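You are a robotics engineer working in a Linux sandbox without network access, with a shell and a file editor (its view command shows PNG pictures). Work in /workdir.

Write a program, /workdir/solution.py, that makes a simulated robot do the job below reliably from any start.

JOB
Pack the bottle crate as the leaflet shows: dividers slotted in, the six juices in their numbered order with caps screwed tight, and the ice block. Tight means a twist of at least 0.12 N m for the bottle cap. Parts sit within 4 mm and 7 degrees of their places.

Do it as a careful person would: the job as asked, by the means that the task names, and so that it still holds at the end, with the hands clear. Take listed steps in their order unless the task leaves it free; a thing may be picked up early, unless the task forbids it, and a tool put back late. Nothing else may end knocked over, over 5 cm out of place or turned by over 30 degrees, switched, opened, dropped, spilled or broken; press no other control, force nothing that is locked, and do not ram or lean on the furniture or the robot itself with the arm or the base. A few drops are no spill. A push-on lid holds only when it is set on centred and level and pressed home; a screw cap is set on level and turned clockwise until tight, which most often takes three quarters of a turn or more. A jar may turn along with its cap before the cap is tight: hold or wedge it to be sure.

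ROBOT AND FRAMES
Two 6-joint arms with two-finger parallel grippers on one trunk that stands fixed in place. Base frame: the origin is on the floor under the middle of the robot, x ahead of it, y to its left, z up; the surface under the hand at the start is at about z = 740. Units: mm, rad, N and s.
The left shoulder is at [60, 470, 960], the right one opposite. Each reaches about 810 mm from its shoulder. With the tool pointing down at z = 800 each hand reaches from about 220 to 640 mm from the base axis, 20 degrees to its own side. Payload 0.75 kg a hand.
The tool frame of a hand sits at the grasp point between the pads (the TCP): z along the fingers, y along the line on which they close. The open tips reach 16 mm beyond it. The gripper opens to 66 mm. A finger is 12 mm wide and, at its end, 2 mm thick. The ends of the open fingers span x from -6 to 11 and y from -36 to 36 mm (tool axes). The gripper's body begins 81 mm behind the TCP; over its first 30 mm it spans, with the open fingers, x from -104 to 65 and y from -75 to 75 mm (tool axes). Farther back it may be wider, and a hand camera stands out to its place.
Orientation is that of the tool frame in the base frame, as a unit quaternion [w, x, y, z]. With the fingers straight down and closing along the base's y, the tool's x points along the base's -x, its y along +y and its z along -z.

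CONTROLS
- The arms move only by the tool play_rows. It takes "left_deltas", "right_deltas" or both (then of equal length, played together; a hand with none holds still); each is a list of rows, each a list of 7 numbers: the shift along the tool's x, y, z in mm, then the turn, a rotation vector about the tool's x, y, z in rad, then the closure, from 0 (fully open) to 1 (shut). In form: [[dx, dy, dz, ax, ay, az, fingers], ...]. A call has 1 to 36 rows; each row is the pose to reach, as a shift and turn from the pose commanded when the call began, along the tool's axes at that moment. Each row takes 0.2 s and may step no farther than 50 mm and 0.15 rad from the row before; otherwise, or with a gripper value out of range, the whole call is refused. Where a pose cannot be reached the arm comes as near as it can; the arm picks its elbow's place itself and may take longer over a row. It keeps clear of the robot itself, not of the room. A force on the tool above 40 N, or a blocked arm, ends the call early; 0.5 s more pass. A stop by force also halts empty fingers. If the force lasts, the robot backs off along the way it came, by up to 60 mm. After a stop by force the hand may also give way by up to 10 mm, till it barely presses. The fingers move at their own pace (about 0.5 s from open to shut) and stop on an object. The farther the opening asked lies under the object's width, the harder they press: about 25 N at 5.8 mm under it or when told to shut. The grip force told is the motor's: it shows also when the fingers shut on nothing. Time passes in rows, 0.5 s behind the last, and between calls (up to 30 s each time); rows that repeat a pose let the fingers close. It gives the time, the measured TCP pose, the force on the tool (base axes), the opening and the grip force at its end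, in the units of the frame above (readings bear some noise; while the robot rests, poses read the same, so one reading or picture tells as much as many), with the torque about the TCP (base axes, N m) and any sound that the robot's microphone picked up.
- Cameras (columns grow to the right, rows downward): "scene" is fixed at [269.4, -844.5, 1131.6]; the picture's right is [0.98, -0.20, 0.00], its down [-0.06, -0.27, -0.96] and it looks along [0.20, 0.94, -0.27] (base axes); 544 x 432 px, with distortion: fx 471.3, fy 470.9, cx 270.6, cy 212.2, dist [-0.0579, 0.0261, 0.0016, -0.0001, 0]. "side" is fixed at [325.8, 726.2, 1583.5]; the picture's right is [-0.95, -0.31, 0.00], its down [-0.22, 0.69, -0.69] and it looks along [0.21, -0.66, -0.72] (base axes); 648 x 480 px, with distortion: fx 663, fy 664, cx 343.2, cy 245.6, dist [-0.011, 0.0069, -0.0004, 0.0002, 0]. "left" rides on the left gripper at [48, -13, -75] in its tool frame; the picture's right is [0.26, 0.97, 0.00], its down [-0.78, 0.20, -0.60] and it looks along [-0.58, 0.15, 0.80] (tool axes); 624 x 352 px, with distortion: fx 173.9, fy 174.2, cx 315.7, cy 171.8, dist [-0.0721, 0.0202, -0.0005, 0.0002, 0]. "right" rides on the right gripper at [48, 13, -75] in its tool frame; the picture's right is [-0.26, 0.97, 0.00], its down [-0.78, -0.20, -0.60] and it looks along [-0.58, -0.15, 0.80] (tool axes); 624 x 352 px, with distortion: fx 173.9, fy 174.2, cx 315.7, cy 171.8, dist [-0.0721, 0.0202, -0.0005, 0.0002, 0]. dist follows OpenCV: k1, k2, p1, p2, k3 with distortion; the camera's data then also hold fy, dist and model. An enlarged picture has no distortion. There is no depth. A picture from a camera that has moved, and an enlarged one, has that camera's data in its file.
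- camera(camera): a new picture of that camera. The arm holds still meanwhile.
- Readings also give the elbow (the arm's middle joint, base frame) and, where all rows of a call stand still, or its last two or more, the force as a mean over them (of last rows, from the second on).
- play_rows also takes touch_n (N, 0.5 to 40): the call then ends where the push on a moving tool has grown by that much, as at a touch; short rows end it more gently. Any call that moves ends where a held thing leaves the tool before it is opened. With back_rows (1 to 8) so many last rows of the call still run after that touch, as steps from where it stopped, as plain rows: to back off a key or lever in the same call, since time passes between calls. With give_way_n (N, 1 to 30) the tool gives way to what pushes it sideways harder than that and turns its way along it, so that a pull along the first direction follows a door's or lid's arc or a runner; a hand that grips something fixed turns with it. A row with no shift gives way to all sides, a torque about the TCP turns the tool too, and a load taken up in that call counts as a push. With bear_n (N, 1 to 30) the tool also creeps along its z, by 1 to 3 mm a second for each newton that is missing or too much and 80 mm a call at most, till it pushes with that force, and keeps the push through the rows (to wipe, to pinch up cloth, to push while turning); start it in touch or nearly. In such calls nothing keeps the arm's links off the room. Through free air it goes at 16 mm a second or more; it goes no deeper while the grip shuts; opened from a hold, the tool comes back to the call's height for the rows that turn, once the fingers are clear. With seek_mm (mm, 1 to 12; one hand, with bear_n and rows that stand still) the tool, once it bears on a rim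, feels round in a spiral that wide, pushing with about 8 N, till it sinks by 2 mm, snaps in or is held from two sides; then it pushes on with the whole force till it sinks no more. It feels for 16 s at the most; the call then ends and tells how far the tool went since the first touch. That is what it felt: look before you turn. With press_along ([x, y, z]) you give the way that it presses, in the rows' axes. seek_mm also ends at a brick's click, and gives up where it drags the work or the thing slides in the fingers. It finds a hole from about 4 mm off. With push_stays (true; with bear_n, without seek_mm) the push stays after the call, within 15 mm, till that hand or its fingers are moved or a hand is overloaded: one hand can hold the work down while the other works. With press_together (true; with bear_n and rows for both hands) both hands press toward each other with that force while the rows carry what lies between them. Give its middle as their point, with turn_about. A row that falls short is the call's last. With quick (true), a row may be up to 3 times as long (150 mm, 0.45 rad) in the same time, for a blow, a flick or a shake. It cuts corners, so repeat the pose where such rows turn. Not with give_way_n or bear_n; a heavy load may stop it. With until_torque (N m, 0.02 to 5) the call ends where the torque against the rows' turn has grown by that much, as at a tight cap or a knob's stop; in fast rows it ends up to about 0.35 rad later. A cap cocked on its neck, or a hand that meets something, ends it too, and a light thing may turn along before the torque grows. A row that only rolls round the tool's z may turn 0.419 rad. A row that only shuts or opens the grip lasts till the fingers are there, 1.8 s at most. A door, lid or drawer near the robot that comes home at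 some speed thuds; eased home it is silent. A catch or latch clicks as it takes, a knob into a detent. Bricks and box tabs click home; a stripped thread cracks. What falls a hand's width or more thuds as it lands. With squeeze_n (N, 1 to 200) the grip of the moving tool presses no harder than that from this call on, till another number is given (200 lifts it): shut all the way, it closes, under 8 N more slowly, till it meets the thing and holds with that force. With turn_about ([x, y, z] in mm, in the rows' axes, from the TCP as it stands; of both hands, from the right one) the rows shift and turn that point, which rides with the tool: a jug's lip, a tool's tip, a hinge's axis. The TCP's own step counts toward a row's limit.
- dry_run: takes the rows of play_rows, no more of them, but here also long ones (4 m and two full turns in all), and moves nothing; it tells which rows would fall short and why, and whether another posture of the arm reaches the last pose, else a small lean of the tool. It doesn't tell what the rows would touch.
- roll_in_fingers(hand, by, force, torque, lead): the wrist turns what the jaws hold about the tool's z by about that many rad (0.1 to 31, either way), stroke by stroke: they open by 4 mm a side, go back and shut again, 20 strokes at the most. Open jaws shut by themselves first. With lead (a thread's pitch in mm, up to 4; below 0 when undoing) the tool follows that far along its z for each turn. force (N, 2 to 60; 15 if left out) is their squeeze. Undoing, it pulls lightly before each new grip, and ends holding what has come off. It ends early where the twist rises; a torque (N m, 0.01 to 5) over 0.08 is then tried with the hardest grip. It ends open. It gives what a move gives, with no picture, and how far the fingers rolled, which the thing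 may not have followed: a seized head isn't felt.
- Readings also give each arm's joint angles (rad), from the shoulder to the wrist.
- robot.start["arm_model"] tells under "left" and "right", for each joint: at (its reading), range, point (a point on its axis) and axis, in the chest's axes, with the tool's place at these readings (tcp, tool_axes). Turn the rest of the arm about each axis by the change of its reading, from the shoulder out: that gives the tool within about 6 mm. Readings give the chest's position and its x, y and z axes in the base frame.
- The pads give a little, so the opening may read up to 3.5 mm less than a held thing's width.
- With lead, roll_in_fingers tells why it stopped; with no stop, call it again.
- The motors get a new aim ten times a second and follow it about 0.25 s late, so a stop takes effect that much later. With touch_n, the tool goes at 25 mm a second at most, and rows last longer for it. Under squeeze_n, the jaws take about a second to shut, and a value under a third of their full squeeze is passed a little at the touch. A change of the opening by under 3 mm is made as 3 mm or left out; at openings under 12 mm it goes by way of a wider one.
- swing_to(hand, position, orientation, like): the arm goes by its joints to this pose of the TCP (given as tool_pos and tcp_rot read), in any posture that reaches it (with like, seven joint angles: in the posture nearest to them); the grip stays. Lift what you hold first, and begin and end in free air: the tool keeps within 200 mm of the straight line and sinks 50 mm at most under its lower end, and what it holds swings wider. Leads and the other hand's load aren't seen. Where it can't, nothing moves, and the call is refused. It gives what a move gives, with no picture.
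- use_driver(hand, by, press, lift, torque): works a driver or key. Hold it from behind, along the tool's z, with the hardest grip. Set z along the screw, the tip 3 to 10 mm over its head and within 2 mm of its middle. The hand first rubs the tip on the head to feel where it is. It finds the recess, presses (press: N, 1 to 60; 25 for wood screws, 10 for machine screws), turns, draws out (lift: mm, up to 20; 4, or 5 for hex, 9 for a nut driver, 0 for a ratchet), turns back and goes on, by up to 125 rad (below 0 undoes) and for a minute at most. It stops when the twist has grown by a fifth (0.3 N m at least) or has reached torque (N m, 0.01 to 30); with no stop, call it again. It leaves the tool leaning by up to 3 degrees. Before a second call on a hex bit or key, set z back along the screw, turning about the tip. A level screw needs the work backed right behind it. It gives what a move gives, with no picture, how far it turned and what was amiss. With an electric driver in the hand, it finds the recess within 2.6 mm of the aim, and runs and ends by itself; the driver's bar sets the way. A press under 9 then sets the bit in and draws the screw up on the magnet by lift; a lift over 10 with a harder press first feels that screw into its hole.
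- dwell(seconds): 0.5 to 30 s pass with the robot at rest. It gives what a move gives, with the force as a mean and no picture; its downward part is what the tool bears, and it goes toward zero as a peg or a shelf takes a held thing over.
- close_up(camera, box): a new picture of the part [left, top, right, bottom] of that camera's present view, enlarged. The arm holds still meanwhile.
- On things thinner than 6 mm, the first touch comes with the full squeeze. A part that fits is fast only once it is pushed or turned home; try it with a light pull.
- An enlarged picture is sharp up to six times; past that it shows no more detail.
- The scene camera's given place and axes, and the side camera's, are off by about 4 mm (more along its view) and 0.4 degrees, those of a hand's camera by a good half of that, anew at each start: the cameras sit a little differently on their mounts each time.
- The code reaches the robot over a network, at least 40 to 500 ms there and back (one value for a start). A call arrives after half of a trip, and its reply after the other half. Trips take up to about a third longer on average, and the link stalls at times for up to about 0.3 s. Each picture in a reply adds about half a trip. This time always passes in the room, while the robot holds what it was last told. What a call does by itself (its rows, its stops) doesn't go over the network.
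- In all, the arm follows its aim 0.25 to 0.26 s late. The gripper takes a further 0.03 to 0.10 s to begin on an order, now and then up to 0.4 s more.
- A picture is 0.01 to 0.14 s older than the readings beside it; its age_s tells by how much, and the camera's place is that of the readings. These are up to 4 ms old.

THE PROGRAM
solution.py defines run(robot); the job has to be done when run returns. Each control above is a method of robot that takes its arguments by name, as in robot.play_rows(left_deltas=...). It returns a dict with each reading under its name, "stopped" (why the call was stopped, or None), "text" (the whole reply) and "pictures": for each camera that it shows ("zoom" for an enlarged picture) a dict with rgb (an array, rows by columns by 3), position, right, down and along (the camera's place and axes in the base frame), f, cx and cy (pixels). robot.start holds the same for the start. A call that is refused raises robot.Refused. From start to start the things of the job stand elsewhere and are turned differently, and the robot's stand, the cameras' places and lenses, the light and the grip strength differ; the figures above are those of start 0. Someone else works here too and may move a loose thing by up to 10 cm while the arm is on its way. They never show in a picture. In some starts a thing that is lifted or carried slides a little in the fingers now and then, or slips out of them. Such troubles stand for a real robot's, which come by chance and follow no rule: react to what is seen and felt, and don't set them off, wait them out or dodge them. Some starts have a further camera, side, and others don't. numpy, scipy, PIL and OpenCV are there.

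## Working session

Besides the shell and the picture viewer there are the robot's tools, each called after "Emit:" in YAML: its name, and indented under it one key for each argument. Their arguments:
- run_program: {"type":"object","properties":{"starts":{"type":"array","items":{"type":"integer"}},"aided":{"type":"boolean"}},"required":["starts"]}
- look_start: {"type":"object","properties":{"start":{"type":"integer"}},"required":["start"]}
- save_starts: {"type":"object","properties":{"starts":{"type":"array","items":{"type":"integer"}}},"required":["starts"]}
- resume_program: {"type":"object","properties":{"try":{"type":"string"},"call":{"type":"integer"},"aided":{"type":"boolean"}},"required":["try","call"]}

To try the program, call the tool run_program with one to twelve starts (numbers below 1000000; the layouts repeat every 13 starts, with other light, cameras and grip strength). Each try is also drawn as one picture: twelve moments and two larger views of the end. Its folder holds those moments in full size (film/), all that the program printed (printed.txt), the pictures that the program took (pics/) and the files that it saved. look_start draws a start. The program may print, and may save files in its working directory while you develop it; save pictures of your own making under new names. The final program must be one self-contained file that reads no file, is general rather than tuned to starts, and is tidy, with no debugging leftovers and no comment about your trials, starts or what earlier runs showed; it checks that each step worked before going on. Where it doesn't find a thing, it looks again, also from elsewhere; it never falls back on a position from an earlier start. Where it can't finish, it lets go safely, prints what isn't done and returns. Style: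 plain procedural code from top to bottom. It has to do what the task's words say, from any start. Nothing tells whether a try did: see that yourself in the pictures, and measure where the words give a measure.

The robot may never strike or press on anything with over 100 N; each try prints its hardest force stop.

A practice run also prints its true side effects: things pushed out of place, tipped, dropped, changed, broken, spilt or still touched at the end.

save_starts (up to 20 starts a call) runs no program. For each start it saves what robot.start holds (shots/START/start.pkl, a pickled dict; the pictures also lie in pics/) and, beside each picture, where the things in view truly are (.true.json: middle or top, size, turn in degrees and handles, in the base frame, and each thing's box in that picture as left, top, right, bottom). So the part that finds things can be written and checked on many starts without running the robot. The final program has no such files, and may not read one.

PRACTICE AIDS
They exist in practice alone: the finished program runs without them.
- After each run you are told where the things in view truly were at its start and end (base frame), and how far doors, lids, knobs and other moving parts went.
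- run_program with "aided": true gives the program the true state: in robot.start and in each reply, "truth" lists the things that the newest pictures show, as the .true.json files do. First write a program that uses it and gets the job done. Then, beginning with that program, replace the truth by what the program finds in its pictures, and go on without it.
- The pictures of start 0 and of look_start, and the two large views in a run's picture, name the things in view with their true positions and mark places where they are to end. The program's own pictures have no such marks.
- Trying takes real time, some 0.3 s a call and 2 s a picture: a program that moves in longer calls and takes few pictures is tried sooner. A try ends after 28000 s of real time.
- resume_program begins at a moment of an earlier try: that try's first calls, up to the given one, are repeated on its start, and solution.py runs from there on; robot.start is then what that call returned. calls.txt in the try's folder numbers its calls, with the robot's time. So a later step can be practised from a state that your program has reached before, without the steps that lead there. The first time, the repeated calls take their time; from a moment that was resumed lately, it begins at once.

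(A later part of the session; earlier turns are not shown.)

```bash
cd /workdir; cat src/p2_shapes.py src/p3_fit.py
```

```text
# ---------------------------------------------------------------- the things' shapes
# Each thing's frame lies in the middle of its foot, z up. The crate has its ice
# compartment toward +x and its label toward -y.

TABLE = 740.0
PLATFORM = (185.0, 838.0)
FLOOR = 6.0
CELLS = {n + 1: (-72.0 + 56 * (n % 3), -28.0 + 56 * (n // 3)) for n in range(6)}
SEATS = {"long": [upright(-16, 0, FLOOR)],
         "short": [upright(-44, 0, FLOOR, PI / 2), upright(12, 0, FLOOR, PI / 2)],
         "ice": [upright(85, 0, FLOOR, PI / 2)]}
RACK_SLOTS = {"short a": -36.0, "short b": 0.0, "long": 36.0}
HALF_LENGTH = {"long": 81.5, "short": 53.5, "ice": 50.0}
HEIGHT = {"crate": 66.0, "long": 58.0, "short": 58.0, "bottle": 128.0, "cap": 16.0, "ice": 88.0, "rack": 22.0}
CAP_RADIUS = 16.5
NECK_RADIUS = 13.3


def block(x0, x1, y0, y1, z0, z1):
    return [[x0, y0, z0], [x1, y1, z1]]


def centred(hx, hy, z0, z1):
    return block(-hx, hx, -hy, hy, z0, z1)


RAILS = [block(-50, 50, y + s * 5.5 - 3, y + s * 5.5 + 3, 6, 22) for y in RACK_SLOTS.values() for s in (-1, 1)]
SOLIDS = {kind: np.array(blocks, float) for kind, blocks in {
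    "crate": [block(-106, 106, -62, -54, 0, 66), block(-106, 106, 54, 62, 0, 66), block(-106, -98, -62, 62, 0, 66),
              block(98, 106, -62, 62, 0, 66), block(66, 72, -62, 62, 0, 66), centred(106, 62, 0, FLOOR)],
    "rack": [centred(60.3, 53.2, 0, 6)] + RAILS,
    "long": [centred(81.5, 2, 0, 58)],
    "short": [centred(53.5, 2, 0, 58)],
    "ice": [centred(49, 10, 0, 87)],
    "bottle": [centred(23.3, 15, 0, 89), centred(15, 23.3, 0, 89), centred(20.3, 20.3, 0, 89), centred(15, 15, 88, 96),
               centred(11.8, 5, 88, 128), centred(5, 11.8, 88, 128), centred(9, 9, 88, 128)],
    "cap": [centred(15, 6.3, 0, 16), centred(6.3, 15, 0, 16), centred(11.5, 11.5, 0, 16)],
}.items()}
EXTENT = {kind: norm(blocks[:, 1].max(0) - blocks[:, 0].min(0)) / 2 for kind, blocks in SOLIDS.items()}

# Slices of a finger: from z, to z, half width, inner face, outer face (beyond the half opening).
FINGER = [(8, 16, 7.5, 0, 5.5), (0, 8, 10, 0.8, 9), (-12, 0, 14, 1.6, 15), (-28, -12, 19.5, 2.8, 21),
          (-60, -28, 28, 4.4, 28), (-78, -60, 22, 7, 28)]
FINGER_X = 3.0
HAND_BODY = np.array([block(-25, 25, -75, 75, -100, -75), block(-112, 35, -24, 24, -140, -95), block(40, 64, -25, 25, -95, -70),
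                      block(-34, 34, -34, 34, -230, -95)], float)


def finger_blocks(width):
    return np.array([block(FINGER_X - hx, FINGER_X + hx, *sorted((s * (width / 2 + a), s * (width / 2 + b))), z0, z1)
                     for z0, z1, hx, a, b in FINGER for s in (-1, 1)])


def segment(a, b, step=3.0):
    """Points along a straight edge, each followed by the edge's direction."""
    a, b = np.array(a, float), np.array(b, float)
    n = max(1, int(norm(b - a) / step))
    return np.hstack([a + (np.arange(n)[:, None] + 0.5) / n * (b - a), np.ones((n, 1)) * (b - a) / norm(b - a)])


def finger_edges():
    """The outline of the open fingers as their own camera sees it."""
    parts = []
    for s in (-1, 1):
        far, near = np.array([-1.88, s * 33.26, TIP]), np.array([8.55, s * 33.26, TIP])
        far_edge, near_edge = np.array([-0.322, s * 0.08, -1]), np.array([0.193, s * 0.468, -1])
        parts += [segment(far + 3 * far_edge, far + 22 * far_edge, 0.7), segment(near + near_edge, near + 22 * near_edge, 0.7),
                  segment(0.85 * far + 0.15 * near, 0.1 * far + 0.9 * near, 0.4)]
    return np.vstack(parts)


def outline(half, radius, z, step=2.5):
    """Points round a level square with rounded corners (a circle if half == radius)."""
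    core, parts = half - radius, []
    n = max(2, int(radius * PI / 2 / step))
    for k in range(4):
        a = (np.arange(n) + 0.5) / n * PI / 2
        arc = np.c_[core + radius * np.cos(a), core + radius * np.sin(a), np.full(n, z), -np.sin(a), np.cos(a), np.zeros(n)]
        part = np.vstack([arc, segment((half, -core, z), (half, core, z), step)]) if core else arc
        parts.append((part.reshape(-1, 3) @ rot_z(k * PI / 2).T).reshape(-1, 6))
    return np.vstack(parts)


def facing(edge, eye, rise=0.0):
    """The part of an outline whose wall, sloping inward by rise, is turned to the eye."""
    normal = np.c_[edge[:, 4], -edge[:, 3], np.full(len(edge), rise)]
    sight = eye - edge[:, :3]
    return edge[(normal * sight).sum(1) > 0.06 * np.linalg.norm(sight, axis=1)]


def rounded_silhouette(a, b, radius, eye, outward=(), step=2.5):
    """Where the eye's rays graze a cylinder from a to b, on the side given by the outward directions."""
    a, b = np.array(a, float), np.array(b, float)
    axis = (b - a) / norm(b - a)
    to_eye = eye - a - axis * ((eye - a) @ axis)
    if norm(to_eye) < 1.05 * radius:
        return []
    u, c = to_eye / norm(to_eye), radius / norm(to_eye)
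    normals = [c * u + s * math.sqrt(1 - c * c) * cross(axis, u) for s in (-1, 1)]
    return [segment(a + radius * n, b + radius * n, step) for n in normals if all(n @ o >= 0 for o in outward)]


def box_edges(lo, hi, step=3.0, margin=2.0):
    parts = []
    for i in range(3):
        if hi[i] - lo[i] > 3 * margin:
            for u in (lo, hi):
                for v in (lo, hi):
                    a = np.zeros(3)
                    a[(i + 1) % 3], a[(i + 2) % 3] = u[(i + 1) % 3], v[(i + 2) % 3]
                    parts.append(segment(a + np.eye(3)[i] * (lo[i] + margin), a + np.eye(3)[i] * (hi[i] - margin), step))
    return parts


def plate_edges(kind):
    h, parts = HALF_LENGTH[kind], []
    slots, z0, z1 = ((-28, 28), 30, 54) if kind == "long" else ((0,), 4, 28)
    stops = [-h] + list(slots) + [h]
    broken = [(a + 5, b - 5) for a, b in zip(stops, stops[1:])]
    for y in (-2, 2):
        parts += [segment((a, y, 58), (b, y, 58)) for a, b in (broken if kind == "long" else [(4 - h, h - 4)])]
        parts += [segment((a, y, 0), (b, y, 0)) for a, b in (broken if kind == "short" else [(4 - h, h - 4)])]
        parts += [segment((x, y, 4), (x, y, 54), 2.0) for x in (-h, h)]
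    return parts


def crate_edges():
    parts = box_edges((-106, -62, 0), (106, 62, 66))
    parts += [segment((-96, y, 66), (96, y, 66)) for y in (-54, 54)]
    return parts + [segment((x, -52, 66), (x, 52, 66)) for x in (-98, 66, 72, 98)]


def rack_edges():
    parts = box_edges((-60.3, -53.2, 0), (60.3, 53.2, 6))
    return parts + [segment((lo[0] + 2, y, 22), (hi[0] - 2, y, 22), 5.0) for lo, hi in RAILS for y in (lo[1], hi[1])]


SHARP_EDGES = {"crate": np.vstack(crate_edges()), "rack": np.vstack(rack_edges()),
               "long": np.vstack(plate_edges("long")), "short": np.vstack(plate_edges("short"))}
BODY_CORNER = 10.0
BOTTLE_RINGS = [(outline(23.4, BODY_CORNER, 1.0), 0.0), (outline(24.1, BODY_CORNER, 47.6), 0.0), (outline(24.1, BODY_CORNER, 85.7), 0.0),
                (outline(15.3, 15.3, 104.3), 0.5)]
SHOULDER_RING, NECK_TOP = outline(23.4, BODY_CORNER, 90.0), outline(12.9, 12.9, 127.8, 1.5)
CAP_TOP, CAP_FOOT = outline(16.4, 16.4, 15.7, 1.5), outline(16.5, 16.5, 0.2, 1.5)
ICE_ROUND = 5.0


def edges_of(kind, eye):
    """Edge points of a thing as seen from the eye, both in the thing's frame."""
    if kind in SHARP_EDGES:
        return SHARP_EDGES[kind]
    if kind == "cap":
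        return np.vstack([CAP_TOP, facing(CAP_FOOT, eye)] + rounded_silhouette((0, 0, 1), (0, 0, 15), CAP_RADIUS, eye, (), 1.5))
    if kind == "bottle":
        parts = [NECK_TOP, facing(SHOULDER_RING * (1, 1, 1, -1, -1, 1), eye, 0.0)] + [facing(ring, eye, rise) for ring, rise in BOTTLE_RINGS]
        parts += rounded_silhouette((0, 0, 108), (0, 0, 126), NECK_RADIUS, eye)
        c = 23.5 - BODY_CORNER
        for x in (-1, 1):
            for y in (-1, 1):
                parts += rounded_silhouette((c * x, c * y, 5), (c * x, c * y, 88), BODY_CORNER, eye, ((x, 0, 0), (0, y, 0)))
        return np.vstack(parts)
    half, middle, axes, parts = np.array([50, 11, 44]) - ICE_ROUND, np.array([0, 0, 44]), np.eye(3), []
    for i in range(3):
        for s in (-1, 1):
            for t in (-1, 1):
                u, v = s * axes[(i + 1) % 3], t * axes[(i + 2) % 3]
                a = middle + (u + v) * half
                parts += rounded_silhouette(a - axes[i] * half, a + axes[i] * half, ICE_ROUND, eye, (u, v), 2.0)
    return np.vstack(parts)


# ---------------------------------------------------------------- fitting shapes to pictures
# A view is a picture with its camera's pose "T"; a thing has a "kind" and a pose "T".
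# Both carry "slack": how far (mm, rad) the fit may shift and turn them in their own axes.

STANDING = (8, 8, 0.3, 0.002, 0.002, 0.15)
LOOSE = (8, 8, 8, 0.15, 0.15, 0.15)
BETWEEN_PADS = (8, 0.3, 8, 0.002, 0.15, 0.001)
FIXED = (0.01,) * 3 + (1e-4,) * 3
CALIBRATED = (1.2, 1.2, 1.2, 0.004, 0.004, 0.004)
UNCALIBRATED = (12, 12, 12, 0.07, 0.07, 0.07)


def pixels(view, P):
    Y = apply(inv(view["T"]), P)
    return Y[..., :2] / np.maximum(Y[..., 2:], 1.0) * view["f"] + view["c"], Y


def in_frame(view, u, Y, margin=3):
    h, w = view["rgb"].shape[:2]
    return (Y[..., 2] > 20) & (u[..., 0] > margin) & (u[..., 0] < w - 1 - margin) & (u[..., 1] > margin) & (u[..., 1] < h - 1 - margin)


def grid_pixels(view, grid, P):
    """Row and column, in the picture with a rim of one pixel, of the points P shifted to each place of the grid."""
    back = inv(view["T"])
    x, y, z = apply(back, grid).T.astype(np.float32)[..., None] + (back[:3, :3] @ P.T).astype(np.float32)[:, None]
    scale = np.float32(view["f"]) / np.maximum(z, np.float32(0.01))
    return tuple(np.clip(v * scale + np.float32(c + 1.5), 0, size + 1).astype(np.int32)
                 for v, c, size in zip((y, x), view["c"][::-1], view["rgb"].shape))


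def lookup(image, u):
    u = np.asarray(u, np.float32)
    return cv2.remap(image, u[..., 0], u[..., 1], cv2.INTER_LINEAR, borderValue=0)


def gradients(view):
    if "gradients" not in view:
        soft = np.log(cv2.GaussianBlur(view["rgb"].astype(np.float32), (0, 0), 0.8) + 25)
        view["gradients"] = cv2.Sobel(soft, cv2.CV_32F, 1, 0) / 8, cv2.Sobel(soft, cv2.CV_32F, 0, 1) / 8
    return view["gradients"]


def hidden(P, eye, T, blocks, shrink=0.3):
    """Which points have one of the blocks between them and the eye."""
    back = inv(T)
    eye = apply(back, eye)
    d = (apply(back, P) - eye).T[:, None]
    d = 1 / np.where(np.abs(d) < 1e-9, 1e-9, d).astype(np.float32)
    a, b = ((side - eye).T[..., None].astype(np.float32) * d for side in (blocks[:, 0] + shrink, blocks[:, 1] - shrink))
    enter, leave = np.minimum(a, b).max(0), np.maximum(a, b).min(0)
    return ((np.minimum(leave, 1) > enter) & (leave > 0)).any(0)


def unhidden(view, P, others):
    """Which points lie in the picture and not behind the robot's platform, its hands or the other things."""
    eye = view["T"][:3, 3]
    seen = in_frame(view, *pixels(view, P))
    if eye[0] < PLATFORM[0]:
        seen &= (P[:, 2] - eye[2]) * (PLATFORM[0] - eye[0]) > (PLATFORM[1] - eye[2]) * (P[:, 0] - eye[0])
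    for T, blocks in view["hands"]:
        seen[seen] = ~hidden(P[seen], eye, view["T"] @ T, blocks, -1.0)
    if seen.any():
        middle = P.mean(0)
        ray, size = middle - eye, np.linalg.norm(P - middle, axis=1).max()
        for other in others:
            d = other["T"][:3, 3] + other["T"][:3, 2] * HEIGHT[other["kind"]] / 2 - eye
            if norm(d - ray * min(max(d @ ray / (ray @ ray), 0), 1)) < size + EXTENT[other["kind"]]:
                seen[seen] = ~hidden(P[seen], eye, other["T"], SOLIDS[other["kind"]])
    return seen


def seen_edges(view, thing, others):
    edges = thing["edges"] if "edges" in thing else edges_of(thing["kind"], apply(inv(thing["T"]), view["T"][:3, 3]))
    return edges[unhidden(view, apply(thing["T"], edges[:, :3]), others)]


def project_edges(view, T, edges):
    P = apply(T, edges[:, :3])
    u, Y = pixels(view, P)
    t = pixels(view, P + 0.5 * edges[:, 3:] @ T[:3, :3].T)[0] - u
    t /= np.linalg.norm(t, axis=1, keepdims=True) + 1e-9
    return P, Y, u, np.c_[-t[:, 1], t[:, 0]]


def match_edges(view, u, n, reach):
    """Distance along each normal to the likeliest edge of that direction, and that edge's strength."""
    s = np.arange(-reach, reach + 0.01, 0.5 if reach < 7 else 1.0)
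    gx, gy = (lookup(g, u[:, None] + s[None, :, None] * n[:, None]) for g in gradients(view))
    nx, ny = n[:, None, :1].astype(np.float32), n[:, None, 1:].astype(np.float32)
    across, along = (np.sqrt(g * g @ np.ones(3, np.float32)) for g in (gx * nx + gy * ny, gy * nx - gx * ny))
    strength = np.maximum(across - along, 0)
    strength[:, 1:-1] *= (across[:, 1:-1] >= across[:, :-2]) & (across[:, 1:-1] > across[:, 2:])
    strength[:, [0, -1]] = 0
    merit = np.minimum(strength, 0.05 + 0.1 * strength) * np.exp(-0.5 * (s / (0.7 * reach)) ** 2)
    i, j = np.arange(len(u)), np.clip(merit.argmax(1), 1, len(s) - 2)
    curve = np.minimum(across[i, j - 1] - 2 * across[i, j] + across[i, j + 1], -1e-9)
    return s[j] + (s[1] - s[0]) * np.clip(0.5 * (across[i, j - 1] - across[i, j + 1]) / curve, -1, 1), strength[i, j]


def fit(views, things, others=(), reaches=(10, 8, 6, 4, 3, 2.5, 2.5)):
    """Move views and things, within their slack, till the things' edges lie on the pictures' edges.

    Each thing gets a "score" (the share of its visible edges that was found), a "count" of
    visible edge points and a "spread" (the uncertainty of its pose).
    """
    items = list(views) + list(things)
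    others = [t for t in things if t["kind"] in SOLIDS] + [o for o in others if all(o.get("name") != t.get("name") for t in things)]
    pivots = [apply(v["T"], (0, 0, 90)) for v in views] + [apply(t["T"], (0, 0, HEIGHT.get(t["kind"], 0) / 2)) for t in things]
    prior = 1 / np.concatenate([item["slack"] for item in items]) ** 2
    moved, edges, axes = np.zeros(len(prior)), {}, [np.kron(np.eye(2), item["T"][:3, :3]) for item in items]
    for turn, reach in enumerate(reaches):
        rows, errors, weights, owners = [], [], [], []
        for i, view in enumerate(views):
            for k, thing in enumerate(things, len(views)):
                if turn % 3 == 0:
                    edges[i, k] = seen_edges(view, thing, others)
                if len(edges[i, k]) < 3:
                    continue
                P, Y, u, n = project_edges(view, thing["T"], edges[i, k])
                error, strength = match_edges(view, u, n, reach)
                G = (np.c_[n, -(n * Y[:, :2]).sum(1) / Y[:, 2]] * view["f"] / Y[:, 2:]) @ view["T"][:3, :3].T
                J = np.zeros((len(P), len(prior)))
                J[:, 6 * i:6 * i + 6] = -np.c_[G, cross(P - pivots[i], G)] @ axes[i]
                J[:, 6 * k:6 * k + 6] = np.c_[G, cross(P - pivots[k], G)] @ axes[k]
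                rows.append(J)
                errors.append(error)
                weights.append(np.clip((strength - 0.005) / 0.012, 0, 1))
                owners.append(np.full(len(P), k))
        if not rows:
            for thing in things:
                thing.update(score=0.0, count=0, spread=np.array(thing["slack"], float))
            return
        J, error, weight, owner = np.vstack(rows), np.concatenate(errors), np.concatenate(weights), np.concatenate(owners)
        step = np.zeros(len(prior))
        for scale in (0.6, 0.45, 0.35, 0.3):
            w = 0.5 * weight / (1 + ((error - J @ step) / (scale * reach + 0.3)) ** 2) ** 2
            H = (J.T * w) @ J + np.diag(prior)
            step = np.linalg.solve(H, (J.T * w) @ error - prior * moved)
        moved += step
        for k, item in enumerate(items):
            move = axes[k] @ step[6 * k:6 * k + 6]
            item["T"], pivots[k] = nudge(item["T"], move, pivots[k]), pivots[k] + move[:3]
    found = weight * (np.abs(error - J @ step) < 1.3)
    spread = np.sqrt(np.diag(np.linalg.inv(H)))
    for k, thing in enumerate(things, len(views)):
        count = int((owner == k).sum())
        thing.update(score=float(found[owner == k].sum() / max(count, 20)), count=count, spread=spread[6 * k:6 * k + 6])


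def edge_maps(view, blur):
    """Edge strength for eight directions, smeared so that a near miss counts."""
    if ("maps", blur) not in view:
        gx, gy = gradients(view)
        xx, xy, yy = (cv2.transform(p, np.ones((1, 3))) for p in (gx * gx, gx * gy, gy * gy))
        maps = []
        for a in np.arange(8) * PI / 8:
            across = np.maximum(xx * math.cos(a) ** 2 + xy * math.sin(2 * a) + yy * math.sin(a) ** 2, 0)
            strength = np.clip(np.sqrt(across) - 1.5 * np.sqrt(np.maximum(xx + yy - across, 0)) - 0.003, 0, 0.03) / 0.03
            strength = cv2.dilate(strength, np.ones((2 * blur - 1, 2 * blur - 1), np.uint8))
            maps.append(cv2.GaussianBlur(strength, (0, 0), blur))
        maps = np.array(maps)
        view["maps", blur] = np.pad((maps - 0.6 * maps.mean(0)).astype(np.float16), ((0, 0), (1, 1), (1, 1)))
    return view["maps", blur]


def sweep(views, thing, radius, yaws=(0.0,), others=(), step=2.0, blur=2, keep=3, parts=None):
    """The likeliest poses of a thing, slid over the table within the radius and turned by the yaws."""
    line = np.arange(-(radius // step), radius // step + 1) * step
    grid = np.array([(x, y, 0) for x in line for y in line if x * x + y * y <= radius ** 2 + 1])
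    others = [o for o in others if o.get("name") != thing.get("name")]
    found = []
    for yaw in yaws:
        T = nudge(thing["T"], np.array([0, 0, 0, 0, 0, yaw]), thing["T"][:3, 3])
        group = [dict(kind=kind, T=T @ offset) for kind, offset in parts or [(thing["kind"], np.eye(4))]]
        total, count = np.zeros(len(grid)), 0
        for view in views:
            for member in group:
                edges = seen_edges(view, member, group + others)
                edges = edges[::1 + len(edges) * len(group) // 130]
                if len(edges):
                    P, _, _, n = project_edges(view, member["T"], edges)
                    direction = np.rint(np.arctan2(n[:, 1], n[:, 0]) / (PI / 8)).astype(int) % 8
                    total += edge_maps(view, blur)[(direction, *grid_pixels(view, grid, P))].sum(1, dtype=np.float32)
                    count += len(edges)
        total /= count + 20
        for _ in range(keep):
            best = total.argmax()
            found.append((total[best], shift(*grid[best]) @ T))
            total[np.linalg.norm(grid - grid[best], axis=1) < 2.5 * step] = -1
    return [T for _, T in sorted(found, key=lambda item: -item[0])[:keep]]
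```

```bash
cd /workdir; cat src/pa_look.py src/pb_grip.py; cat dev/x3.py; cat dev/pic.py
```

```text
# ---------------------------------------------------------------- looking closely
# A close look places things as the looking hand sees them, so that hand's own errors drop out.

NEARLY_STANDING = (6, 6, 3, 0.01, 0.01, 0.1)
GOOD = {"crate": 0.6, "rack": 0.45, "long": 0.5, "short": 0.5, "bottle": 0.5, "cap": 0.6, "ice": 0.6}


def gone(name):
    return Trouble(f"the {name} is not where it was last seen")


def put_down(name, T, sighted=True):
    """Note a thing's pose, as seen by the hand at work or only inferred; what sits in it or on it goes along."""
    world[name].update(T=T, sighted=T if sighted else world[name].get("sighted", T))
    for other in world.values():
        if other.get("base") == name:
            put_down(other["name"], T @ other["seat"])


def best_fit(views, thing, guesses, others, schedules=((12, 9, 6, 4, 3, 2.5), (5, 4, 3, 2.5)), doubt=lambda T: 0.0):
    """The best of the fits from several guesses; the views stay as they are."""
    best = None
    for T in guesses:
        for reaches in schedules:
            trial = dict(thing, T=T)
            fit([dict(view) for view in views], [trial], others, reaches)
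            if best is None or trial["score"] - doubt(trial["T"]) > best["score"] - doubt(best["T"]):
                best = trial
            if best["score"] - doubt(best["T"]) > 0.92:
                return best
    return best


def fixed_view(hand, points, margin):
    view = dict(zoom_on(hand, points, margin), slack=FIXED)
    gradients(view)
    return view


def held_things():
    for hand, arm in arms.items():
        if arm["held"]:
            world[arm["held"]]["T"] = tool(hand) @ inv(arm["grip"])
    return [world[arm["held"]] for arm in arms.values() if arm["held"]]


def in_the_way(name):
    return others_than(name) + held_things()


def refind(view, name, radius=10.0):
    """A standing thing near its last place, as this view shows it; None if it is not there."""
    start, others = level(world[name]["T"], TABLE + FLOOR * ("base" in world[name])), in_the_way(name)
    thing = dict(world[name], T=start, slack=NEARLY_STANDING)
    turns = [0] if thing["kind"] == "cap" else [-6, 0, 6] if thing["kind"] == "bottle" else [-3, 0, 3]
    guesses = [start] + sweep([view], thing, radius, np.radians(turns), others, 1.0, 3, 2)
    if name in DIVIDERS:
        guesses += [sweep([view], dict(thing, T=start @ pose(rot((lean, 0, 0)))), radius, [0], others, 1.0, 3, 1)[0] for lean in (-0.09, 0.09)]
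    fits = [best_fit([view], thing, [T], others) for T in guesses]
    found = max(fits, key=lambda f: f["score"] - 2 * norm(f["T"][:3, 3] - start[:3, 3]) / max(f["count"], 30) * (name == "crate"))
    if name != "crate" or found["score"] < 0.7 or found["count"] < 60:  #DBG
        trace("refind", name, view["hand"], found["T"], found["score"], found["count"], "moved", found["T"][:3, 3] - thing["T"][:3, 3], truth_error(found))  #DBG
        show("refind " + name, [view], [found], others)  #DBG
    if found["score"] < GOOD[thing["kind"]]:
        return None
    return found if name == "crate" else dict(found, T=upright(*apply(found["T"], (0, 0, 20))[:2], found["T"][2, 3], yaw_of(found["T"])))


def look_at(hand, name):
    """Check from where the hand is that the thing still stands in its place."""
    view = fixed_view(hand, corners(world[name]), 22)
    found = refind(view, name) or refind(view, name, 20.0)
    if found:
        put_down(name, found["T"])
    return found is not None


def view_poses(hand, point, distances, leans):
    """Free poses from which the hand's camera sees the point."""
    outward = math.atan2(*(point - SHOULDER[hand])[1::-1])
    things, fingers = in_the_way(None), finger_balls(OPENING)
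    for distance in distances:
        for lean in leans:
            for turn in (0, -0.4, 0.4, -0.8, 0.8, -1.2, 1.2):
                T = looking_at(hand, point, outward + turn, lean, distance)
                q = inverse(hand, T, REACH - 5)
                if q is not None and q[4] > 0.35 and clearance(hand, q, fingers, things) > 25 and arm_balls(hand, q, fingers)[:, 2].min() > TABLE + 110:
                    yield T, q


def sight_of(hand, q, points):
    """The share of the points that the hand's camera would see at these joint angles."""
    T = camera_pose(hand, q)
    view = dict(rgb=np.empty((216, 384, 0)), f=174.0, c=np.array([192.0, 172.0]), T=T,
                hands=[(inv(arms[hand]["mount"]), finger_blocks(OPENING)), hand_blocks(OTHER[hand], T)])
    return unhidden(view, points, in_the_way(None)).mean()


def best_sight(hand, thing):
    """The level direction along which a second camera adds most to what this hand's camera shows of the thing."""
    if thing["kind"] in HALF_LENGTH:
        return thing["T"][:3, 0 if thing["kind"] == "ice" else 1]
    across = cross(thing["T"][:3, 3] - camera_pose(hand, joints(hand))[:3, 3], np.array([0, 0, 1.0]))
    return across / norm(across)


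def watch(hand, points, direction):
    """Bring this hand to where it sees the points and the crate from the side while the other hand works there."""
    busy = coarse_arm(OTHER[hand], joints(OTHER[hand]))
    busy = np.vstack([busy, busy - (0, 0, 70, 0), np.append(apply(tool(OTHER[hand]), (0, 0, -115)), 125)])
    outline_of_crate = apply(world["crate"]["T"], SHARP_EDGES["crate"][::6, :3])
    middle = (2 * points.mean(0) + world["crate"]["T"][:3, 3]) / 3

    def worth(q):
        if gap_between_arms(coarse_arm(hand, q), busy) < 25:
            return 0.0
        sight = points.mean(0) - camera_pose(hand, q)[:3, 3]
        return (sight_of(hand, q, points) * min(1.0, 5 * sight_of(hand, q, outline_of_crate)) ** 2
                * min(1.0, lean_of(forward(hand, q)) / 0.8) * min(1.0, 0.2 + 1.3 * abs(sight @ direction) / norm(sight)))

    if width(hand) < OPENING - 3:
        set_fingers(hand, OPENING)
    ranked = sorted(((worth(q), T) for T, q in view_poses(hand, middle, (290, 350, 410), (1.05, 0.85, 0.6))), key=lambda item: -item[0])
    near = norm(camera_pose(hand, joints(hand))[:3, 3] - middle) < 450 and tilt_of(tool(hand)) < PI - 0.5
    present = worth(joints(hand)) if near else 0.0
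    for share, T in ranked[:16]:
        path = share > max(present / 0.75, 0.05) and find_way(hand, joints(hand), T, finger_balls(OPENING), in_the_way(None))
        if path and all(gap_between_arms(coarse_arm(hand, q), busy) > 10 for q in path[1:]):
            travel(hand, T, polite=False)
            return True
    return present > 0.05


def look_into_crate(hand, thing, points):
    """This hand's view of these points at a thing and of the crate and, where it can be had, the other hand's."""
    watched = watch(OTHER[hand], points, best_sight(hand, thing))
    views = [fixed_view(hand, np.vstack([points, corners(world["crate"])[1::2]]), 10)]
    own = refind(views[0], "crate")
    trace("own", own and (round(own["score"], 2), own["count"], (inv(world["crate"]["T"]) @ own["T"])[:3, 3]))  #DBG
    put_down("crate", own["T"] if own and own["count"] > 30 else world["crate"].get("sighted", world["crate"]["T"]))
    if watched:
        side = fixed_view(OTHER[hand], np.vstack([points, corners(world["crate"])]), 10)
        seen = refind(side, "crate")
        if seen and seen["count"] * seen["score"] > 65:
            views.append(dict(side, T=world["crate"]["T"] @ inv(seen["T"]) @ side["T"], slack=(2, 2, 2, 0.005, 0.005, 0.005)))
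    if not own and len(views) < 2:
        raise gone("crate")
    return views


def squared(grip):
    """A grip on a flat thing, as the shut pads force it to be."""
    across = grip[:3, 1] * np.sign(grip[1, 1])
    T = nudge(grip, np.r_[0, 0, 0, cross(across, np.array([0, 1.0, 0]))], grip[:3, 3])
    return shift(0, -T[1, 3], 0) @ T


def fit_held(hand, views):
    """The held thing as the views show it, allowing for some sliding in the fingers."""
    held, hold, grip = dict(world[arms[hand]["held"]], slack=LOOSE), views[0]["T"] @ inv(arms[hand]["mount"]), arms[hand]["grip"]
    slips = [(0, 0, 0), (0, 5, 0), (0, -5, 0), (4, 0, 0), (-4, 0, 0), (0, 0, 0.09), (0, 0, -0.09)]
    if held["kind"] in HALF_LENGTH:
        held["slack"], grip, slips = BETWEEN_PADS, squared(grip), slips + [(0, 0, 0.22), (0, 0, -0.22)]
    guesses = [hold @ nudge(inv(grip), np.array([x, 0, z, 0, pivot, 0]), np.array([FINGER_X, 0, PAD])) for x, z, pivot in slips]
    pad = apply(grip, (FINGER_X, 0, PAD))
    free = best_fit(views, held, guesses, others_than(), doubt=lambda T: 0.01 * max(norm(apply(T, pad) - apply(guesses[0], pad)) - 5, 0))
    if held["kind"] != "cap":
        return free
    untilted = best_fit(views, dict(held, slack=(2, 2, 2, 0.001, 0.001, 0.01)), guesses[:5], others_than())
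    return free if free["score"] > untilted["score"] + 0.15 else untilted


def fit_standing(views, name, turns=(0.0,)):
    """A bottle that stands on the crate's floor, as the views show it."""
    seat = upright(*CELLS[BOTTLES.index(name) + 1], FLOOR)
    guesses = [world["crate"]["T"] @ seat @ upright(0, 0, 0, turn) for turn in turns]
    return best_fit(views, dict(world[name], slack=(2, 2, 0.5, 0.01, 0.01, 0.1)), guesses, in_the_way(name), ((6, 5, 4, 3, 2.5),))


def refine_together(views, things):
    """Fit the things and the crate to all views at once; notes where the crate is."""
    crate = dict(world["crate"], slack=(2, 2, 1, 0.005, 0.005, 0.02))
    fit(views, [crate] + things, in_the_way(None), (4, 3, 2.5, 2.5))
    put_down("crate", crate["T"], False)
    show("fit " + things[0]["name"], views, [crate] + things, in_the_way(None))  #DBG


def still_holds(hand):
    return width(hand) > 0.5 * THICKNESS[world[arms[hand]["held"]]["kind"]] - 1


def measure_held(hand, over_crate=False, bottle=None):
    """See how the thing sits in the fingers and where the crate, and a bottle in it, lie under it."""
    arm = arms[hand]
    if not still_holds(hand):
        raise Trouble(f"the {arm['held']} slipped out of the fingers")
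    points = apply(held_things()[0]["T"], THING_BALLS[held_things()[0]["kind"]][::3, :3])
    if bottle:
        points = np.vstack([points, apply(world[bottle]["T"], NECK_TOP[::2, :3])])
    views = look_into_crate(hand, held_things()[0], points) if over_crate else [fixed_view(hand, points, 10)]
    things = [fit_held(hand, views)] + ([fit_standing(views, bottle)] if bottle else [])
    if over_crate:
        refine_together(views, things)
    held, hold = things[0], views[0]["T"] @ inv(arm["mount"])
    trace("held", held["name"], [round(t["score"], 2) for t in things], len(views), "in hand", (inv(hold) @ held["T"] @ arm["grip"])[:3, 3],  #DBG
          rotvec(inv(hold) @ held["T"] @ arm["grip"]) / DEG, *[truth_error(t) for t in things])  #DBG
    if held["score"] < 0.8 * GOOD[held["kind"]]:
        keep("held", (views, things, in_the_way(None), hold))  #DBG
        return False
    arm["grip"] = inv(held["T"]) @ hold
    if bottle and things[1]["score"] > 0.8 * GOOD["bottle"]:
        world[bottle].update(T=things[1]["T"], seat=inv(world["crate"]["T"]) @ things[1]["T"])
    return True


def find_near(views, name):
    """The crate or the rack with all that it holds, at or round its last place."""
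    start, near = level(world[name]["T"]), views_of(views, world[name]["T"])
    parts = [(thing["kind"], inv(start) @ thing["T"]) for thing in world.values() if name in (thing["name"], thing.get("base"))]
    fits = []
    for T in [start] + sweep(near, dict(world[name], T=start), 120, np.radians(np.arange(-45, 46, 5)), step=4.0, parts=parts):
        put_down(name, T)
        fits.append(dict(world[name], slack=STANDING))
        fit([dict(view) for view in near], fits[-1:], in_the_way(name), (8, 6, 5, 4, 3, 2.5, 2.5))
    best = max(fits, key=lambda found: found["score"] * min(found["count"], 200) ** 0.2 * (1.1 if found is fits[0] else 1))
    trace("find near", name, best["T"], [(round(f["score"], 2), f["count"]) for f in fits], truth_error(best))  #DBG
    put_down(name, level(best["T"]) if best["score"] > GOOD[name] else start)
    return best["score"] > GOOD[name]


def look_again():
    """Forget where the loose things stood, and find them and their holders anew."""
    views = survey_views()
    for name in [thing["name"] for thing in others_than() if is_loose(thing)]:
        del world[name]
    if not find_near(views, "crate"):
        raise gone("crate")
    if "rack" in world:
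        find_near(views, "rack")
    find_rest(views)


# ---------------------------------------------------------------- choosing grips
# A grip is the tool's pose in the thing's frame. The fingers come at it "askew" only where
# the arm can't do better; the thing then turns to fit as they shut.

THICKNESS = {"bottle": 27.0, "cap": 33.0, "ice": 22.0, "long": 4.0, "short": 4.0, "crate": 8.0, "rack": 17.0}
SPARE = {"bottle": 22.0, "cap": 16.0, "ice": 20.0, "long": 20.0, "short": 20.0, "crate": 18.0, "rack": 12.0}
BACK_OFF = 65.0
LIFT = 30.0
LEANS = np.radians([0, 12, 24, 35, 45, 54])


def pinch(point, heading, lean, aside=FINGER_X):
    return tool_at(point, heading, lean) @ shift(-aside, 0, -PAD)


def new_grip(kind, T, cost, askew=None):
    return dict(T=T, approach=T if askew is None else askew, cost=cost, opening=THICKNESS[kind] + SPARE[kind] if askew is None else OPENING)


def edge_grips(kind, frame, places, z):
    """Grips on the top edge of a plate that stands along the frame's x."""
    return [new_grip(kind, frame @ pinch((x, 0, z - 2 * lean), heading, s * lean), lean + lean ** 2 + abs(x) / 150 + 0.3 * (s < 0))
            for x in places for heading in (0, PI) for lean in LEANS for s in ((1, -1) if lean else (1,))]


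def round_grips(kind, tips, ahead, aside):
    """Grips from all sides that have the lowest corner of the fingertips at this height."""
    return [new_grip(kind, pose(rot_z(heading)) @ pinch((ahead * math.sin(lean), 0, tips + 6 * math.cos(lean) + 8 * math.sin(lean)), 0, lean,
                                                      FINGER_X if lean else aside), lean + lean ** 2)
            for heading in np.radians(np.arange(0, 360, 15)) for lean in LEANS]


GRIPS = {"bottle": round_grips("bottle", 110.5, 4.0, FINGER_X), "cap": round_grips("cap", 3.0, 2.0, 1.2),
         "long": edge_grips("long", np.eye(4), (0, -50, 50), 48), "short": edge_grips("short", np.eye(4), (0, -28, 28), 48),
         "ice": edge_grips("ice", np.eye(4), (0, -20, 20), 79),
         "crate": [grip for frame, places in ((shift(0, -58, 0), (-72, -16, 40)), (shift(0, 58, 0), (-72, -16, 40)),
                                              (upright(-102, 0, 0, PI / 2), (-28, 28)), (upright(102, 0, 0, PI / 2), (-25, 0, 25)))
                   for grip in edge_grips("crate", frame, places, 52)],
         "rack": [grip for y in (-36, 36) for grip in edge_grips("rack", shift(0, y, 0), (0, -30, 30), 16)]}
GRIPS["ice"] += [new_grip("ice", pinch((x, 0, 74), heading, lean), 1 + lean + 2 * abs(skew), pinch((x, 0, 74), heading + skew, lean))
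                 for x in (0, -20, 20) for heading in (0, PI) for lean in LEANS[2:] for skew in np.radians([-40, -27, -14, 14, 27, 40])]


def lean_of(T):
    return PI - tilt_of(T)


def raised(T, height):
    return shift(0, 0, height) @ T


def backed(T, distance=BACK_OFF):
    return T @ shift(0, 0, -distance)


def strain(hand, poses):
    """How awkward these tool poses are for the arm; None if it can't take one of them."""
    worst = 0.0
    for T in poses:
        q = inverse(hand, T, REACH - 3)
        if q is None:
            return None
        worst = max(worst, max(0.75 - q[2], 0) + max(0.6 - q[4], 0) + 0.1 * abs(q[5]) + 0.5 * max(abs(q[5]) - 2.2, 0) + 0.1 * abs(q[3]))
    return worst


def coming_to(hand, T, opening, back=BACK_OFF):
    """Balls that cover the arm while it comes to T along its fingers."""
    fingers = finger_balls(opening)
    return np.vstack([arm_balls(hand, inverse(hand, backed(T, d), np.inf), fingers) for d in (0, 8, 20, back)])


def is_loose(thing):
    return thing["kind"] in ("cap", "bottle", "ice") and not thing.get("base") and not thing.get("waiting")


def obstacles(balls, things, gap):
    """The things that the balls come too near, the tall ones first; None if one of them can't be set aside."""
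    near = sorted((thing for thing in things if gap_to_things(balls, [thing], gap) < gap), key=lambda thing: -HEIGHT[thing["kind"]])
    return [thing["name"] for thing in near] if all(map(is_loose, near)) else None


def crowding(balls, things):
    """The cost of the narrowest gap round the balls, and the things to be set aside first; None if there is no room."""
    near = obstacles(balls, things, 2.5)
    if near is None or gap_to_room(balls) < 2.5:
        return None
    gap = min(gap_to_things(balls, [thing for thing in things if thing["name"] not in near], 8.0), gap_to_room(balls))
    return 0.06 * (8 - gap) + 0.03 * max(15 - gap_to_clutter(balls), 0) + 2.0 * len(near), near


def best_first(options, examine):
    """Options in the order of their cost, where examine adds a cost that is slow to tell, or None to drop one."""
    heap = [(option["cost"], i, False) for i, option in enumerate(options)]
    heapq.heapify(heap)
    while heap:
        cost, i, examined = heapq.heappop(heap)
        extra = None if examined else examine(options[i])
        if examined:
            yield dict(options[i], cost=cost)
        elif extra is not None:
            heapq.heappush(heap, (cost + extra, i, True))


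def empty_hands(hands=SIDE):
    return [hand for hand in hands if not arms[hand]["held"]]


def drawing_in(hand, name, grip, things):
    """A shift along the table to where the arm can lift the thing, the balls on that way and what stands in it; or None."""
    T, kind, choices = world[name]["T"] @ grip["approach"], world[name]["kind"], []
    inward = (SHOULDER[hand] - T[:3, 3]) * (1, 1, 0)
    for turn in (0, 0.35, -0.35, 0.7, -0.7):
        steps = [d * rot_z(turn) @ inward / norm(inward) for d in range(0, 200, 10)]
        steps = steps[:1 + sum(too_heavy(hand, shift(*step) @ T, name) for step in steps)]
        if len(steps) == 1:
            return np.zeros(3), np.zeros((0, 4)), []
        path = [inverse(hand, shift(*step) @ T) for step in steps[1:]]
        if all(q is not None for q in path):
            balls = np.vstack([arm_balls(hand, q, loaded_fingers(THICKNESS[kind], kind, grip["T"])) for q in path])
            near = obstacles(balls, things, 7)
            if near is not None and gap_to_room(balls) > 2.5:
                choices.append((steps[-1], balls, near))
    return min(choices, key=lambda choice: len(choice[2]), default=None)


def plan_move(name, goals, rise, max_lean=1.0, max_drop=0.0, hands=SIDE):
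    """Hand, grip and goal for taking a thing to one of the goals from so high above it; None if there are none."""
    thing, others, options, starts = world[name], others_than(name), [], {}
    kind = thing["kind"]
    for hand in empty_hands(hands):
        for i, grip in enumerate(GRIPS[kind]):
            T = thing["T"] @ grip["approach"]
            first = strain(hand, (T, backed(T), raised(T, LIFT))) if lean_of(grip["T"]) <= max_lean else None
            for goal in goals if first is not None else ():
                G = goal @ grip["T"]
                second = strain(hand, (G, raised(G, rise), backed(G, 45)))
                if second is not None and not too_heavy(hand, G, name):
                    turn = abs(wrap(yaw_of(goal) - yaw_of(thing["T"])))
                    options.append(dict(name=name, hand=hand, grip=grip, key=(hand, i), goal=goal, cost=grip["cost"] + first + second + 0.05 * turn))

    def examine(option):
        hand, grip = option["hand"], option["grip"]
        if option["key"] not in starts:
            balls = coming_to(hand, thing["T"] @ grip["approach"], grip["opening"])
            first = crowding(balls, others + [dict(thing, waiting=True)])
            starts[option["key"]] = balls, first, first and drawing_in(hand, name, grip, others)
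        balls, first, drawn = starts[option["key"]]
        for drop in np.arange(0, max_drop + 1, 3.0) if drawn else ():
            at_goal = coming_to(hand, raised(option["goal"] @ grip["T"], drop), THICKNESS[kind] + (6 if drop else 10), 45)
            second = crowding(at_goal, others)
            if second:
                option.update(drop=drop, draw=drawn[0], obstacles=first[1] + drawn[2] + second[1], balls=np.vstack([balls, drawn[1], at_goal]))
                return first[0] + second[0] + 0.02 * drop + norm(drawn[0]) / 150 + 2.0 * len(drawn[2])
        return None

    for option in itertools.islice(best_first(options, examine), 12):
        hand, grip = option["hand"], option["grip"]
        lifted = inverse(hand, raised(shift(*option["draw"]) @ thing["T"] @ grip["approach"], LIFT))
        if lifted is not None and find_way(hand, lifted, raised(option["goal"] @ grip["T"], rise), loaded_fingers(THICKNESS[kind], kind, grip["T"]),
                    others_than(name, *option["obstacles"])):
            trace("plan", name, hand, "lean", lean_of(grip["T"]) / DEG, "cost", option["cost"], "drop", option["drop"], option["goal"], option["obstacles"], "draw", option["draw"])  #DBG
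            return option
    return None


exec(open('/workdir/dev/pic.py').read().split("if __name__")[0])
import re
cases=[]
for d in sorted(glob.glob('/workdir/runs/04[5-7]_*')):
    run=d.split('/')[-1]; states=sorted(int(f.split('_')[-1][:-4]) for f in glob.glob(d+'/state_*.pkl'))
    for l in open(d+'/out.txt'):
        m=re.match(r'#(\d+) .*refind ice (\w+) <([-\d.]+) ([-\d.]+) ([-\d.]+) y([-\d.]+)',l)
        if m:
            n=int(m[1]); load_state(f'{run}/state_{max(s for s in states if s<n)}.pkl')
            try: v=saved_view(run,n,m[2])
            except Exception as e: continue
            v['hands']=[(inv(arms[m[2]]['mount']),finger_blocks(66))]; gradients(v)
            cases.append((v,upright(float(m[3]),float(m[4]),float(m[5]),float(m[6])*DEG)))

src=open('/workdir/src/p2_shapes.py').read(); src=src[src.index('def edges_of'):].replace('np.array([50, 11, 44])','np.array(HALF)'); exec(src)
for HALF in ([50,11,44],[50,10.5,44],[50,10,44],[49,11,44],[49,10.5,44]):
  for r in (6,8):
    ICE_ROUND=float(r); zs=[];sc=[]
    for v,T in cases:
        t=best_fit([dict(v)],dict(name='ice',kind='ice',T=T,slack=NEARLY_STANDING),[T,level(T)],[],((5,4,3,2.5),)); zs.append(t['T'][2,3]-740); sc.append(t['score'])
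    print(HALF,r,np.round(zs).astype(int),'mean %.1f sd %.1f score %.3f'%(np.mean(zs),np.std(zs),np.mean(sc)))
exec(open('/workdir/dev/lib.py').read())
def pic_of(run,call):
    calls=[int(l.split()[0]) for l in open(f'/workdir/runs/{run}/calls.txt') if 'close_up' in l]
    pics=sorted(int(f.split('/')[-1].split('_')[0]) for f in glob.glob(f'/workdir/runs/{run}/pics/*_zoom.json'))
    assert len(calls)==len(pics),(len(calls),len(pics))
    return pics[calls.index(call)]
def saved_view(run,n,hand):
    n=pic_of(run,n)
    j=json.load(open(f'/workdir/runs/{run}/pics/{n:03d}_zoom.json')); rgb=cv2.imread(f'/workdir/runs/{run}/pics/{n:03d}_zoom.png')[...,::-1]
    u,_,vt=np.linalg.svd(np.array([j["right"],j["down"],j["along"]],float).T)
    read=inverse(hand,pose(u@vt,j["position"])@inv(MOUNT[hand]),np.inf); T=camera_pose(hand,read+arms[hand]["offset"])
    return dict(rgb=np.ascontiguousarray(rgb),f=j["f"],c=np.array([j["cx"],j["cy"]]),T=T,hand=hand,slack=FIXED,hands=[])
if __name__=='__main__':
  load_state('042_start34/state_201.pkl'); out=[]
  for n in (264,330):
    v=saved_view('042_start34',n,'left'); img=v['rgb'].copy(); print(v['T'][:3,3])
    for x,z,c in((185,838,(255,0,0)),(175,830,(0,255,0)),(185,740,(0,0,255))):
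        u,Y=pixels(v,segment((x,-500,z),(x,500,z),5)[:,:3])
        for a,b in u[in_frame(v,u,Y)].astype(int): img[b,a]=c
    out.append(img)
  cv2.imwrite('/workdir/m.png',cv2.resize(np.vstack(out)[...,::-1],None,fx=1.7,fy=1.7))
```

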